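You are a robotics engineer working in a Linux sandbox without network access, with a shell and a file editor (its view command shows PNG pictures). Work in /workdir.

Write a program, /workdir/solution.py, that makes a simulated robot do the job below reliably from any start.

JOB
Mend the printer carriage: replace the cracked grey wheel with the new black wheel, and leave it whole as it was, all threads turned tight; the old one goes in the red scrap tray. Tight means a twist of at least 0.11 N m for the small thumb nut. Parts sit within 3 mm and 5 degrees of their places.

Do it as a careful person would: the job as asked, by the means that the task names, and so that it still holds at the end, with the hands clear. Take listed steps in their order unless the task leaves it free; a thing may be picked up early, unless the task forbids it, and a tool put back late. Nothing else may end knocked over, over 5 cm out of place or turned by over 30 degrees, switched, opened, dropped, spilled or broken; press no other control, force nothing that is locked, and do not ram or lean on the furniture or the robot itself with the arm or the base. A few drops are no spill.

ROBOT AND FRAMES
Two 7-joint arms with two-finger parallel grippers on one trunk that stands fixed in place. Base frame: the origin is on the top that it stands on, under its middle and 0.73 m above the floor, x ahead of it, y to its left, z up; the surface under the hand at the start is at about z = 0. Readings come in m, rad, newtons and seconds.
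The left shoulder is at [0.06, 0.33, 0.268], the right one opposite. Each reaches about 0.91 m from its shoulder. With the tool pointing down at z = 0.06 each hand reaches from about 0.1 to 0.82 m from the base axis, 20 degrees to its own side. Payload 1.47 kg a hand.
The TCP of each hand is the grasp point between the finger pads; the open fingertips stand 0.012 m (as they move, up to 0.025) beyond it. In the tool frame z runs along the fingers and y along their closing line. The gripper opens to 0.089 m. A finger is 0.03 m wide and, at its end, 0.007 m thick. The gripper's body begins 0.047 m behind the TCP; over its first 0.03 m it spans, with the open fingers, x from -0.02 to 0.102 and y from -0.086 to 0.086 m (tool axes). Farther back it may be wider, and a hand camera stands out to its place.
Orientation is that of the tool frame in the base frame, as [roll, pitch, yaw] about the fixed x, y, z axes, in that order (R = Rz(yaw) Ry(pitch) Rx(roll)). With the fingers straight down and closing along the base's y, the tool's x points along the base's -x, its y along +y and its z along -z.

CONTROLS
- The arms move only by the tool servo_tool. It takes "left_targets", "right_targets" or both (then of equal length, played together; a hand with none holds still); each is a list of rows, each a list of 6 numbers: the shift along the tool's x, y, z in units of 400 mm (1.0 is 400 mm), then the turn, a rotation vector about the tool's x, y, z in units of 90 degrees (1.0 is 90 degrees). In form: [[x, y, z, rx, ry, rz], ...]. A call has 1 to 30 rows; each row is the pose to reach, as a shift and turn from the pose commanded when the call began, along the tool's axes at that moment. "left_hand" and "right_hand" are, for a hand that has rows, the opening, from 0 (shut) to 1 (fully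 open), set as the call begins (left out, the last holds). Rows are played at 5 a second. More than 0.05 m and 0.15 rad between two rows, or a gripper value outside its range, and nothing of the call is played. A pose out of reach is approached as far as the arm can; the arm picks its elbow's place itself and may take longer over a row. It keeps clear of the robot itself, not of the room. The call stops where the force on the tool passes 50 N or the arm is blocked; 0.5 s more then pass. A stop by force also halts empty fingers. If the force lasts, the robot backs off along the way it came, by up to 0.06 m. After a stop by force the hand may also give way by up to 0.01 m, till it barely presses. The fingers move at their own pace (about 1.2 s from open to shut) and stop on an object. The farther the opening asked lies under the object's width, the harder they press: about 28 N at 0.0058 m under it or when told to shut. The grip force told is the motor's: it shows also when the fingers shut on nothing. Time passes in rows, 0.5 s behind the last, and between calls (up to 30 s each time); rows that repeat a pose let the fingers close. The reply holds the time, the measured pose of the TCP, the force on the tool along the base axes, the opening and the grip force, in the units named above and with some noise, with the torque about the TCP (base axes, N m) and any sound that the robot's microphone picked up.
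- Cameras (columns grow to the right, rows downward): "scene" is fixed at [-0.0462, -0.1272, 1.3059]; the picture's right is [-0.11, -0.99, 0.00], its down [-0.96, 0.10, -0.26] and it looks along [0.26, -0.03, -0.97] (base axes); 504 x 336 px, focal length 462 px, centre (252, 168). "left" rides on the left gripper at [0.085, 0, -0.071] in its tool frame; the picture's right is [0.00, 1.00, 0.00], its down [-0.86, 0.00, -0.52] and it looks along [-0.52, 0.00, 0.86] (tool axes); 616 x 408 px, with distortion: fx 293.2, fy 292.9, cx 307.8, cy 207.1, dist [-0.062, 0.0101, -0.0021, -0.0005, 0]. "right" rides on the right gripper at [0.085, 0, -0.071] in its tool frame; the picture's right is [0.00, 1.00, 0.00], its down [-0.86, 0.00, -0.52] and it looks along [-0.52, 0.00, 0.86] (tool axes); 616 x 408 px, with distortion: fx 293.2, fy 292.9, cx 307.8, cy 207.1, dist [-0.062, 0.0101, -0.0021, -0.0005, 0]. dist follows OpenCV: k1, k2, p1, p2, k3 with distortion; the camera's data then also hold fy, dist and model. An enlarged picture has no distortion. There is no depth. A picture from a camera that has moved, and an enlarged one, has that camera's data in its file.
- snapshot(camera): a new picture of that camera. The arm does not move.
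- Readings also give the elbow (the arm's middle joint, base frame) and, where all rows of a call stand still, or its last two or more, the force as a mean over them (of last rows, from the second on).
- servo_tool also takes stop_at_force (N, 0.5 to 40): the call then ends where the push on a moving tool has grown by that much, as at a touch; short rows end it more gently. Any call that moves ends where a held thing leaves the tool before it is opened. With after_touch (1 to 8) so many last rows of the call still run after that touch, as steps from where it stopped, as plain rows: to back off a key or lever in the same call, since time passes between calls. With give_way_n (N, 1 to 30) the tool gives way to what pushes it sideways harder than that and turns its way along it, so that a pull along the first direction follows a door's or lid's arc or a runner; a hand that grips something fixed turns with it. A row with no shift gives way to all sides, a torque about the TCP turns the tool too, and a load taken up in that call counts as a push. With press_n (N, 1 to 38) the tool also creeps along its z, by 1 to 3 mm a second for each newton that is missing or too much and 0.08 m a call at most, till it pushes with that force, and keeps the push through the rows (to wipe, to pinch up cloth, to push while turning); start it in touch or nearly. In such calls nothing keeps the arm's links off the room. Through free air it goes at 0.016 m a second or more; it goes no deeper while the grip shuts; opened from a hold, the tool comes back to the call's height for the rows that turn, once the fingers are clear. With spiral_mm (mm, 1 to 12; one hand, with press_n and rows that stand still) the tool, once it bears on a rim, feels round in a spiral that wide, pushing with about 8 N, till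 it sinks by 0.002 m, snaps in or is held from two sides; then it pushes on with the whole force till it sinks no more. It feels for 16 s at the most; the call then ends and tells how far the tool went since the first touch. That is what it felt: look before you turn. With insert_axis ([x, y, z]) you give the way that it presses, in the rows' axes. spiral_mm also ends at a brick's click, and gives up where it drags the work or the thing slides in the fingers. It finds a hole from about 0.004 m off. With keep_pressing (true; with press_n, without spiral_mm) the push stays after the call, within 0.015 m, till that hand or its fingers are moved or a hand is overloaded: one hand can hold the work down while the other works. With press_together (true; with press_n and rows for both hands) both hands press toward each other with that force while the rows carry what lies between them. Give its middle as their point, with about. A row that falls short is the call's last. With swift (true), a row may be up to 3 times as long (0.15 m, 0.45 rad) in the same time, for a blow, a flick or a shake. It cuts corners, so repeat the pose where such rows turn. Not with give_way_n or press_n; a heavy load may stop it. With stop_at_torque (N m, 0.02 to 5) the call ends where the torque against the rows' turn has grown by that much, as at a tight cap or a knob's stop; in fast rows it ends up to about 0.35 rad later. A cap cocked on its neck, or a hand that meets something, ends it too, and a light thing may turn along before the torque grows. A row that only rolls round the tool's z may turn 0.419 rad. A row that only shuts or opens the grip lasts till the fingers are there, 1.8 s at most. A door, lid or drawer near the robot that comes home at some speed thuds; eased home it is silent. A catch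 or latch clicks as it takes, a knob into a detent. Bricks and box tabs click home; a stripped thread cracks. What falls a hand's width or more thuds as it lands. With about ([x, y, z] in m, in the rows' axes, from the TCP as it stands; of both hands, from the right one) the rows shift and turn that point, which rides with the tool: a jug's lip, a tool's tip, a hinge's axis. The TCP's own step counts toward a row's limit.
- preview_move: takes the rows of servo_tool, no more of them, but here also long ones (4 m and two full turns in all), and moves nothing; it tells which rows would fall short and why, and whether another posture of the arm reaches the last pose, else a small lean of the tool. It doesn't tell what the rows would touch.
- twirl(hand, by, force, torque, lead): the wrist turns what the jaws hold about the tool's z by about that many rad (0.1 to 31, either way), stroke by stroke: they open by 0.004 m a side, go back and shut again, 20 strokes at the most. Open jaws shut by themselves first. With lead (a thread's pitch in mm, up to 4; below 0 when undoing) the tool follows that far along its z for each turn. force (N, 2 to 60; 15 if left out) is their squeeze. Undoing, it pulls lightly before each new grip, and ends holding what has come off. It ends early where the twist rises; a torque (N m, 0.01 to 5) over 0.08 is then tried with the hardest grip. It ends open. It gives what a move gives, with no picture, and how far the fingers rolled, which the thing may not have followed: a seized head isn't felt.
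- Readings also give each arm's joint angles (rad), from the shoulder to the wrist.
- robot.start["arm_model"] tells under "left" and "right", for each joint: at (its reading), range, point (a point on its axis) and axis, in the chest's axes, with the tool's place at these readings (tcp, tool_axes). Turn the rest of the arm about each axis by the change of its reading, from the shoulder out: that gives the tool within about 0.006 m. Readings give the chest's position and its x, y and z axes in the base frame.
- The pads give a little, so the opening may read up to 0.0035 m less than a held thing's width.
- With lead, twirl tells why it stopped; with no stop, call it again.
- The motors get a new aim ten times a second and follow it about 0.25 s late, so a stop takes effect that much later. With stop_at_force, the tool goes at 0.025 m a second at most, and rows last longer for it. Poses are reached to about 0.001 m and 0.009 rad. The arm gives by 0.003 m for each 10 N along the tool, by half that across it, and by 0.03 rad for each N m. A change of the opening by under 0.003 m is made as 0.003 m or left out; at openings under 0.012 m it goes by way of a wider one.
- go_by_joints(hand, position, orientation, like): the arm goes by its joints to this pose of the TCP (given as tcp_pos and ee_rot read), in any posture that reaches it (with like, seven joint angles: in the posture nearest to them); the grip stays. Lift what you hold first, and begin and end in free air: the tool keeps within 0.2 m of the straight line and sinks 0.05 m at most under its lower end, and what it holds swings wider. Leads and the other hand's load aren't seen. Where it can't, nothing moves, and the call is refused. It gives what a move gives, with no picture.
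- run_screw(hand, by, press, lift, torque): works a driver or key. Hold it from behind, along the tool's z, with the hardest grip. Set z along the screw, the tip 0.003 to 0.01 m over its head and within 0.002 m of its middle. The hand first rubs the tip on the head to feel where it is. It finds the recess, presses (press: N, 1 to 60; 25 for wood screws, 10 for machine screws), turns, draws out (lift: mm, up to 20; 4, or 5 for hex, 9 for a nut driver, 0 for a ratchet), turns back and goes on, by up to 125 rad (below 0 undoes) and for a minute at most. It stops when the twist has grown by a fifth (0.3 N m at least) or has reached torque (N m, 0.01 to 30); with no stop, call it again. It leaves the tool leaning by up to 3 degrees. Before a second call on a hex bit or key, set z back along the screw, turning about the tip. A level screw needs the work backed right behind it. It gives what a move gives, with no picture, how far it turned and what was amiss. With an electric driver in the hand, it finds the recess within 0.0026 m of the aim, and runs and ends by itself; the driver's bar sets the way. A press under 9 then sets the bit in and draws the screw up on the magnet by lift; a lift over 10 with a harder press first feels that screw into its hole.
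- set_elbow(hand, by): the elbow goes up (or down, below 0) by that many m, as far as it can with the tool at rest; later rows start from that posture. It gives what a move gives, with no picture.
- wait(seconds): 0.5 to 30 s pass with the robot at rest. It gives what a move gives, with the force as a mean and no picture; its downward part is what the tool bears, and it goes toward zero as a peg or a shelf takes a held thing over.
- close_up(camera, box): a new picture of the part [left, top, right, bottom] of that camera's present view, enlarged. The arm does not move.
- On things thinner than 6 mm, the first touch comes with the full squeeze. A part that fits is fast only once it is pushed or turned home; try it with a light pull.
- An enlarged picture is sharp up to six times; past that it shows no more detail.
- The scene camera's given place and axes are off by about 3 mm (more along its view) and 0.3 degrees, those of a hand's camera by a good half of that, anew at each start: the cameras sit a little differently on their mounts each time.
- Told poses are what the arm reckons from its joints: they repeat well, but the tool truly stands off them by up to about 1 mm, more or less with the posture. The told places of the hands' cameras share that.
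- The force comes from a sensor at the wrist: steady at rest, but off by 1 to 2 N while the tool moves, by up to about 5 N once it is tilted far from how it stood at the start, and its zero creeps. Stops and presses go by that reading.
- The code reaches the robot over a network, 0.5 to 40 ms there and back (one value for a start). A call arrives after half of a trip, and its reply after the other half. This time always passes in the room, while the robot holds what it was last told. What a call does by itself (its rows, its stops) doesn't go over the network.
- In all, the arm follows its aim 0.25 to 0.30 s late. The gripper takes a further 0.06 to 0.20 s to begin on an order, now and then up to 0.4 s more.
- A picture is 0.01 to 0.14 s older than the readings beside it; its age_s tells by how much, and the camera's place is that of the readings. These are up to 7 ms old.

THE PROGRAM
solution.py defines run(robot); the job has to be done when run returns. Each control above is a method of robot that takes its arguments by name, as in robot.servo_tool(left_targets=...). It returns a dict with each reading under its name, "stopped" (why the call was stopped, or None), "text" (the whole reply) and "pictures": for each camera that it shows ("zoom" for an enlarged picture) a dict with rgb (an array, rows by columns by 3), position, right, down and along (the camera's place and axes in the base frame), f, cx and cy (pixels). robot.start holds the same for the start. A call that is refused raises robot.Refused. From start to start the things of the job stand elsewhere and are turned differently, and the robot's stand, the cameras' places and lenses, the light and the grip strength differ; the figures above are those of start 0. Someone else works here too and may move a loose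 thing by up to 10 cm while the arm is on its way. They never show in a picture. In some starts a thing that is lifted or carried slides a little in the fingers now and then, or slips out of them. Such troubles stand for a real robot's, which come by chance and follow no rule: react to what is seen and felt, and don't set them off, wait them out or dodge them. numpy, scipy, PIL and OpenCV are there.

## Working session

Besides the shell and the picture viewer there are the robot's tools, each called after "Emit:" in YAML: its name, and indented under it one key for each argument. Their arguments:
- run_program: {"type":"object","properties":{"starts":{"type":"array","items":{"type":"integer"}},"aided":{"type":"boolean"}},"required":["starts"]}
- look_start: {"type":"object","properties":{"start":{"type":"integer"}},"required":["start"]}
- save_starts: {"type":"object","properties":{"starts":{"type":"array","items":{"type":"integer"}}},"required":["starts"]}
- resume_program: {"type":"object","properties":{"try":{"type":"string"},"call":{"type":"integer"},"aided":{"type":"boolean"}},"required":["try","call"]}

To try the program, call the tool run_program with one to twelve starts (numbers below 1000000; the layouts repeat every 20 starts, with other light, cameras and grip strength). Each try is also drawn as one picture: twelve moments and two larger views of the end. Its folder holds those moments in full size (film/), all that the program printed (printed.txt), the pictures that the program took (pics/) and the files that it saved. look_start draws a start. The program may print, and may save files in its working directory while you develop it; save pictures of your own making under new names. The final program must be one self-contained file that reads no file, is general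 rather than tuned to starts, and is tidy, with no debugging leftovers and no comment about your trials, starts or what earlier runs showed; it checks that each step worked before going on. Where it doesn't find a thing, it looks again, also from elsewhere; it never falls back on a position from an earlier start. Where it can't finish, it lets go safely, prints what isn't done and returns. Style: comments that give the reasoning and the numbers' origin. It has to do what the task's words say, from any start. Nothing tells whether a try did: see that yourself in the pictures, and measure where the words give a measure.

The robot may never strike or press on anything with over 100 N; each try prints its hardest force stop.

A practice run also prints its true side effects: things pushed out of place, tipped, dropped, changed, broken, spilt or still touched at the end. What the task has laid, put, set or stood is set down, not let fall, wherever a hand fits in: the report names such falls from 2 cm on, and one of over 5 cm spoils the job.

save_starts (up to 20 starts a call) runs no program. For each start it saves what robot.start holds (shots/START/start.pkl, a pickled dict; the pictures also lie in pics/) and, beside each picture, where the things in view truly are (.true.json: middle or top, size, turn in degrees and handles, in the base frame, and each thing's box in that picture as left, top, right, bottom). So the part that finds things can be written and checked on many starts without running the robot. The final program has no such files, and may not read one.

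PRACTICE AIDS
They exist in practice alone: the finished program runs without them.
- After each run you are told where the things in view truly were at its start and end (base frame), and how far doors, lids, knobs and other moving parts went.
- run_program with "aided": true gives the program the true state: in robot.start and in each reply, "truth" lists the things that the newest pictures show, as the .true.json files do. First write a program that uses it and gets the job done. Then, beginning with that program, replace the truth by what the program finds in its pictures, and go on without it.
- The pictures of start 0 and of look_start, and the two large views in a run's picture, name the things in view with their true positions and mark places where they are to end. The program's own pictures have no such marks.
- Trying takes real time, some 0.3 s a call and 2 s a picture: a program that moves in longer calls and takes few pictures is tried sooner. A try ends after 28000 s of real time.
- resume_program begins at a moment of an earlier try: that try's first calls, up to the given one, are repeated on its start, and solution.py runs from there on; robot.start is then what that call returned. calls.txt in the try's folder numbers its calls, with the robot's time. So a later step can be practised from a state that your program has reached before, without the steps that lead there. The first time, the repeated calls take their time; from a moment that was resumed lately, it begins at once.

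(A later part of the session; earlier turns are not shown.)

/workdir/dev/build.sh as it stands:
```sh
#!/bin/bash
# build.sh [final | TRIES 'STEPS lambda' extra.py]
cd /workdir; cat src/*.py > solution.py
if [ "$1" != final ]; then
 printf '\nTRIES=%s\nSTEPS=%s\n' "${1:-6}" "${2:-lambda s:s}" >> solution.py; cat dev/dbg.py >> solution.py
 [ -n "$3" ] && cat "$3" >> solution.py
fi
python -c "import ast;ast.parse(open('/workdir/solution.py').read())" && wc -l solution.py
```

Emit:
run_program:
  starts: [76,60,63,62]
  aided: true

```text
start 76: the program ran to its end; ended at 130 s after 109 calls; force stops 0; side effects: none; picture: runs/034_start76/film.png
truly, at the start (base frame, m): print head middle [0.214, 0.15, 0.044], turned -136.0 degrees; black wheel middle [0.339, -0.004, 0.005], turned -169.0 degrees; back plate middle [0.221, 0.142, 0.07], turned -136.0 degrees; small thumb nut middle [0.206, 0.158, 0.084], turned -136.0 degrees; small thumb nut middle [0.256, 0.146, 0.084], turned -136.0 degrees; small thumb nut middle [0.216, 0.107, 0.084], turned -136.0 degrees; cracked grey wheel middle [0.206, 0.158, 0.059], turned -136.0 degrees; red scrap tray top [0.193, -0.048, 0.004], turned 132.0 degrees; leaflet middle [0.501, 0.094, 0.133], turned -92.0 degrees; resin bishop middle [0.395, 0.42, 0.028], turned 180.0 degrees; resin rook middle [0.375, 0.495, 0.025], turned 180.0 degrees; resin pawn middle [0.32, 0.42, 0.022], turned 180.0 degrees; leaflet middle [0.539, 0.68, 0.133], turned -90.0 degrees; mold base middle [0.32, 0.68, 0.049], turned -90.0 degrees; red scrap tray middle [0.193, -0.048, 0.012], turned 132.0 degrees
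truly, at the end (base frame, m): print head middle [0.21, 0.153, 0.044], turned -136.0 degrees; black wheel middle [0.339, -0.004, 0.005], turned -169.0 degrees; black wheel middle [0.253, 0.149, 0.059], turned -135.0 degrees; black wheel middle [0.212, 0.11, 0.059], turned -135.0 degrees; back plate middle [0.218, 0.145, 0.07], turned -136.0 degrees; small thumb nut middle [0.203, 0.161, 0.084], turned -136.0 degrees; small thumb nut middle [0.253, 0.149, 0.084], turned -136.0 degrees; small thumb nut middle [0.212, 0.111, 0.084], turned -136.0 degrees; cracked grey wheel middle [0.203, 0.161, 0.059], turned -136.0 degrees; red scrap tray top [0.193, -0.048, 0.004], turned 132.0 degrees; corner post middle [0.255, 0.51, 0.035], turned 0.0 degrees; corner post middle [0.255, 0.445, 0.035], turned -90.0 degrees; resin rook middle [0.375, 0.495, 0.025], turned 180.0 degrees; resin pawn middle [0.32, 0.42, 0.022], turned 180.0 degrees; corner post middle [0.19, 0.51, 0.035], turned 90.0 degrees; resin bishop middle [0.395, 0.42, 0.028], turned 180.0 degrees
truly, parts that move: brown flat box left back ear turns from 90 (shut) to 0 (open) degrees: 0 at the start, 0 to 0 on the way, 0 at the end; brown flat box back wall turns from 90 (shut) to 0 (open) degrees: -0 at the start, -0 to -0 on the way, -0 at the end; brown flat box left side turns from 90 (shut) to 0 (open) degrees: 0 at the start, 0 to 0 on the way, 0 at the end; brown flat box left lid wing turns from 90 (shut) to 0 (open) degrees: 0 at the start, 0 to 0 on the way, 0 at the end
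away True [ 0.276  0.113 -0.     0.     0.     2.938] home [ 0.206  0.157 -0.     0.     0.     3.915]
back [ 0.203  0.16  -0.     0.     0.    -2.374]
The new wheel is on, the nuts are tight, and the old wheel is in the tray.
calls 109 clock 130.0 real 209

start 60: the program ran to its end; ended at 123 s after 105 calls; force stops 0; side effects: none; picture: runs/034_start60/film.png
truly, at the start (base frame, m): print head middle [0.306, -0.085, 0.044], turned -32.0 degrees; black wheel middle [0.097, 0.053, 0.005], turned -124.0 degrees; black wheel middle [0.3, -0.043, 0.059], turned -32.0 degrees; black wheel middle [0.347, -0.073, 0.059], turned -32.0 degrees; back plate middle [0.312, -0.077, 0.07], turned -32.0 degrees; small thumb nut middle [0.3, -0.095, 0.084], turned -32.0 degrees; small thumb nut middle [0.3, -0.043, 0.084], turned -32.0 degrees; small thumb nut middle [0.347, -0.073, 0.084], turned -32.0 degrees; cracked grey wheel middle [0.3, -0.095, 0.059], turned -32.0 degrees; red scrap tray top [0.302, -0.234, 0.004], turned 37.0 degrees; leaflet middle [0.562, -0.246, 0.133], turned -100.0 degrees; resin bishop middle [0.445, 0.27, 0.028], turned -180.0 degrees; red scrap tray middle [0.302, -0.234, 0.012], turned 37.0 degrees; resin pawn middle [0.37, 0.27, 0.022], turned -180.0 degrees; corner post middle [0.305, 0.295, 0.035], turned -90.0 degrees; resin rook middle [0.425, 0.345, 0.025], turned -180.0 degrees
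truly, at the end (base frame, m): print head middle [0.305, -0.09, 0.044], turned -32.0 degrees; black wheel middle [0.097, 0.053, 0.005], turned -124.0 degrees; black wheel middle [0.298, -0.048, 0.059], turned -32.0 degrees; black wheel middle [0.346, -0.078, 0.059], turned -32.0 degrees; back plate middle [0.31, -0.081, 0.07], turned -32.0 degrees; small thumb nut middle [0.299, -0.099, 0.084], turned -32.0 degrees; small thumb nut middle [0.298, -0.048, 0.084], turned -32.0 degrees; small thumb nut middle [0.346, -0.077, 0.084], turned -32.0 degrees; cracked grey wheel middle [0.299, -0.099, 0.059], turned -32.0 degrees; red scrap tray top [0.302, -0.234, 0.004], turned 37.0 degrees; corner post middle [0.305, 0.36, 0.035], turned 0.0 degrees; mold base middle [0.37, 0.53, 0.049], turned -90.0 degrees; top frame middle [0.23, 0.53, 0.016], turned -90.0 degrees; corner post middle [0.24, 0.36, 0.035], turned 90.0 degrees; brown flat box left side middle [0.283, -0.588, 0.002], turned to 0.0 degrees (shut 90.0, open 0.0); leaflet middle [0.589, 0.53, 0.133], turned -90.0 degrees
truly, parts that move: brown flat box left back ear turns from 90 (shut) to 0 (open) degrees: 0 at the start, 0 to 0 on the way, 0 at the end; brown flat box left side turns from 90 (shut) to 0 (open) degrees: 0 at the start, 0 to 0 on the way, 0 at the end; brown flat box left front ear turns from 90 (shut) to 0 (open) degrees: -0 at the start, -0 to -0 on the way, -0 at the end; brown flat box left lid wing turns from 90 (shut) to 0 (open) degrees: 0 at the start, 0 to 0 on the way, 0 at the end
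away True [ 0.238 -0.026 -0.     0.     0.    -1.553] home [ 0.301 -0.094 -0.     0.     0.     5.722]
back [ 0.3   -0.099 -0.     0.     0.    -0.558]
The new wheel is on, the nuts are tight, and the old wheel is in the tray.
calls 105 clock 122.6 real 210

start 63: the program ran to its end; ended at 136 s after 111 calls; force stops 0; side effects: none; picture: runs/034_start63/film.png
truly, at the start (base frame, m): print head middle [0.346, -0.1, 0.044], turned -128.0 degrees; black wheel middle [0.152, -0.199, 0.005], turned -86.0 degrees; black wheel middle [0.389, -0.098, 0.059], turned -128.0 degrees; spacer middle [0.354, -0.142, 0.05], turned -128.0 degrees; black wheel middle [0.354, -0.142, 0.059], turned -128.0 degrees; back plate middle [0.355, -0.107, 0.07], turned -128.0 degrees; small thumb nut middle [0.338, -0.093, 0.084], turned -128.0 degrees; small thumb nut middle [0.389, -0.098, 0.084], turned -128.0 degrees; small thumb nut middle [0.354, -0.142, 0.084], turned -128.0 degrees; cracked grey wheel middle [0.338, -0.093, 0.059], turned -128.0 degrees; red scrap tray top [0.408, -0.26, 0.004], turned -33.0 degrees; red scrap tray middle [0.408, -0.26, 0.012], turned -33.0 degrees; leaflet middle [0.583, -0.207, 0.133], turned -91.0 degrees; brown flat box left back ear middle [0.395, -0.688, 0.002], turned to 0.0 degrees (shut 90.0, open 0.0); brown flat box left lid wing middle [0.506, -0.698, 0.002], turned to 0.0 degrees (shut 90.0, open 0.0); resin bishop middle [0.445, 0.17, 0.028], turned -180.0 degrees
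truly, at the end (base frame, m): print head middle [0.347, -0.1, 0.044], turned -127.0 degrees; black wheel middle [0.152, -0.199, 0.005], turned -86.0 degrees; black wheel middle [0.389, -0.097, 0.059], turned -126.0 degrees; black wheel middle [0.356, -0.142, 0.059], turned -126.0 degrees; back plate middle [0.355, -0.107, 0.07], turned -126.0 degrees; small thumb nut middle [0.338, -0.094, 0.084], turned -127.0 degrees; small thumb nut middle [0.389, -0.097, 0.084], turned -127.0 degrees; small thumb nut middle [0.356, -0.142, 0.084], turned -127.0 degrees; cracked grey wheel middle [0.338, -0.094, 0.059], turned -127.0 degrees; red scrap tray top [0.408, -0.26, 0.004], turned -33.0 degrees; mold base middle [0.37, 0.43, 0.049], turned -90.0 degrees; top frame middle [0.23, 0.43, 0.016], turned -90.0 degrees; leaflet middle [0.589, 0.43, 0.133], turned -90.0 degrees; corner post middle [0.305, 0.26, 0.035], turned 0.0 degrees; corner post middle [0.24, 0.26, 0.035], turned 90.0 degrees; brown flat box left side middle [0.283, -0.688, 0.002], turned to 0.0 degrees (shut 90.0, open 0.0)
truly, parts that move: brown flat box left back ear turns from 90 (shut) to 0 (open) degrees: 0 at the start, 0 to 0 on the way, 0 at the end; brown flat box left lid wing turns from 90 (shut) to 0 (open) degrees: 0 at the start, 0 to 0 on the way, 0 at the end; brown flat box left side turns from 90 (shut) to 0 (open) degrees: 0 at the start, 0 to 0 on the way, 0 at the end; brown flat box left front ear turns from 90 (shut) to 0 (open) degrees: -0 at the start, -0 to -0 on the way, -0 at the end
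away True [0.307 0.018 0.    0.    0.    3.058] home [ 0.338 -0.094  0.     0.     0.     4.051]
back [ 0.337 -0.095  0.     0.     0.    -2.209]
The new wheel is on, the nuts are tight, and the old wheel is in the tray.
calls 111 clock 135.5 real 219

start 62: the program ran to its end; ended at 135 s after 111 calls; force stops 0; side effects: none; picture: runs/034_start62/film.png
truly, at the start (base frame, m): print head middle [0.552, -0.031, 0.044], turned 169.0 degrees; black wheel middle [0.396, -0.046, 0.005], turned 87.0 degrees; spacer middle [0.573, -0.068, 0.05], turned 169.0 degrees; black wheel middle [0.573, -0.068, 0.059], turned 169.0 degrees; spacer middle [0.518, -0.057, 0.05], turned 169.0 degrees; black wheel middle [0.518, -0.057, 0.059], turned 169.0 degrees; back plate middle [0.55, -0.041, 0.07], turned 169.0 degrees; small thumb nut middle [0.554, -0.02, 0.084], turned 169.0 degrees; small thumb nut middle [0.573, -0.068, 0.084], turned 169.0 degrees; small thumb nut middle [0.518, -0.057, 0.084], turned 169.0 degrees; cracked grey wheel middle [0.554, -0.02, 0.059], turned 169.0 degrees; red scrap tray top [0.272, 0.004, 0.004], turned -1.0 degrees; leaflet middle [0.365, -0.255, 0.133], turned 177.0 degrees; red scrap tray middle [0.272, 0.004, 0.012], turned -1.0 degrees; resin bishop middle [0.77, -0.145, 0.028], turned 90.0 degrees; resin pawn middle [0.77, -0.07, 0.022], turned 90.0 degrees
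truly, at the end (base frame, m): print head middle [0.552, -0.03, 0.044], turned 170.0 degrees; black wheel middle [0.396, -0.046, 0.005], turned 87.0 degrees; black wheel middle [0.574, -0.066, 0.059], turned 170.0 degrees; black wheel middle [0.519, -0.056, 0.059], turned 170.0 degrees; back plate middle [0.55, -0.04, 0.07], turned 169.0 degrees; small thumb nut middle [0.554, -0.019, 0.084], turned 170.0 degrees; small thumb nut middle [0.574, -0.067, 0.084], turned 170.0 degrees; small thumb nut middle [0.519, -0.057, 0.084], turned 170.0 degrees; cracked grey wheel middle [0.554, -0.02, 0.059], turned 170.0 degrees; red scrap tray top [0.272, 0.004, 0.004], turned -1.0 degrees; leaflet middle [0.365, -0.255, 0.133], turned 177.0 degrees
truly, parts that move: brown flat box left side turns from 90 (shut) to 0 (open) degrees: 0 at the start, 0 to 0 on the way, 0 at the end; brown flat box left back ear turns from 90 (shut) to 0 (open) degrees: 0 at the start, 0 to 0 on the way, 0 at the end; brown flat box left front ear turns from 90 (shut) to 0 (open) degrees: -0 at the start, -0 to -0 on the way, -0 at the end
away True [ 0.484  0.026 -0.     0.     0.    -2.374] home [ 0.555 -0.021 -0.     0.     0.     2.942]
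back [ 0.554 -0.017  0.     0.     0.     2.961]
The new wheel is on, the nuts are tight, and the old wheel is in the tray.
calls 111 clock 135.0 real 211
```

```bash
cd /workdir && dev/build.sh 9 'lambda s:s' && rm -rf /tmp/src_035 && cp -r src /tmp/src_035
```

```text
2418 solution.py
```

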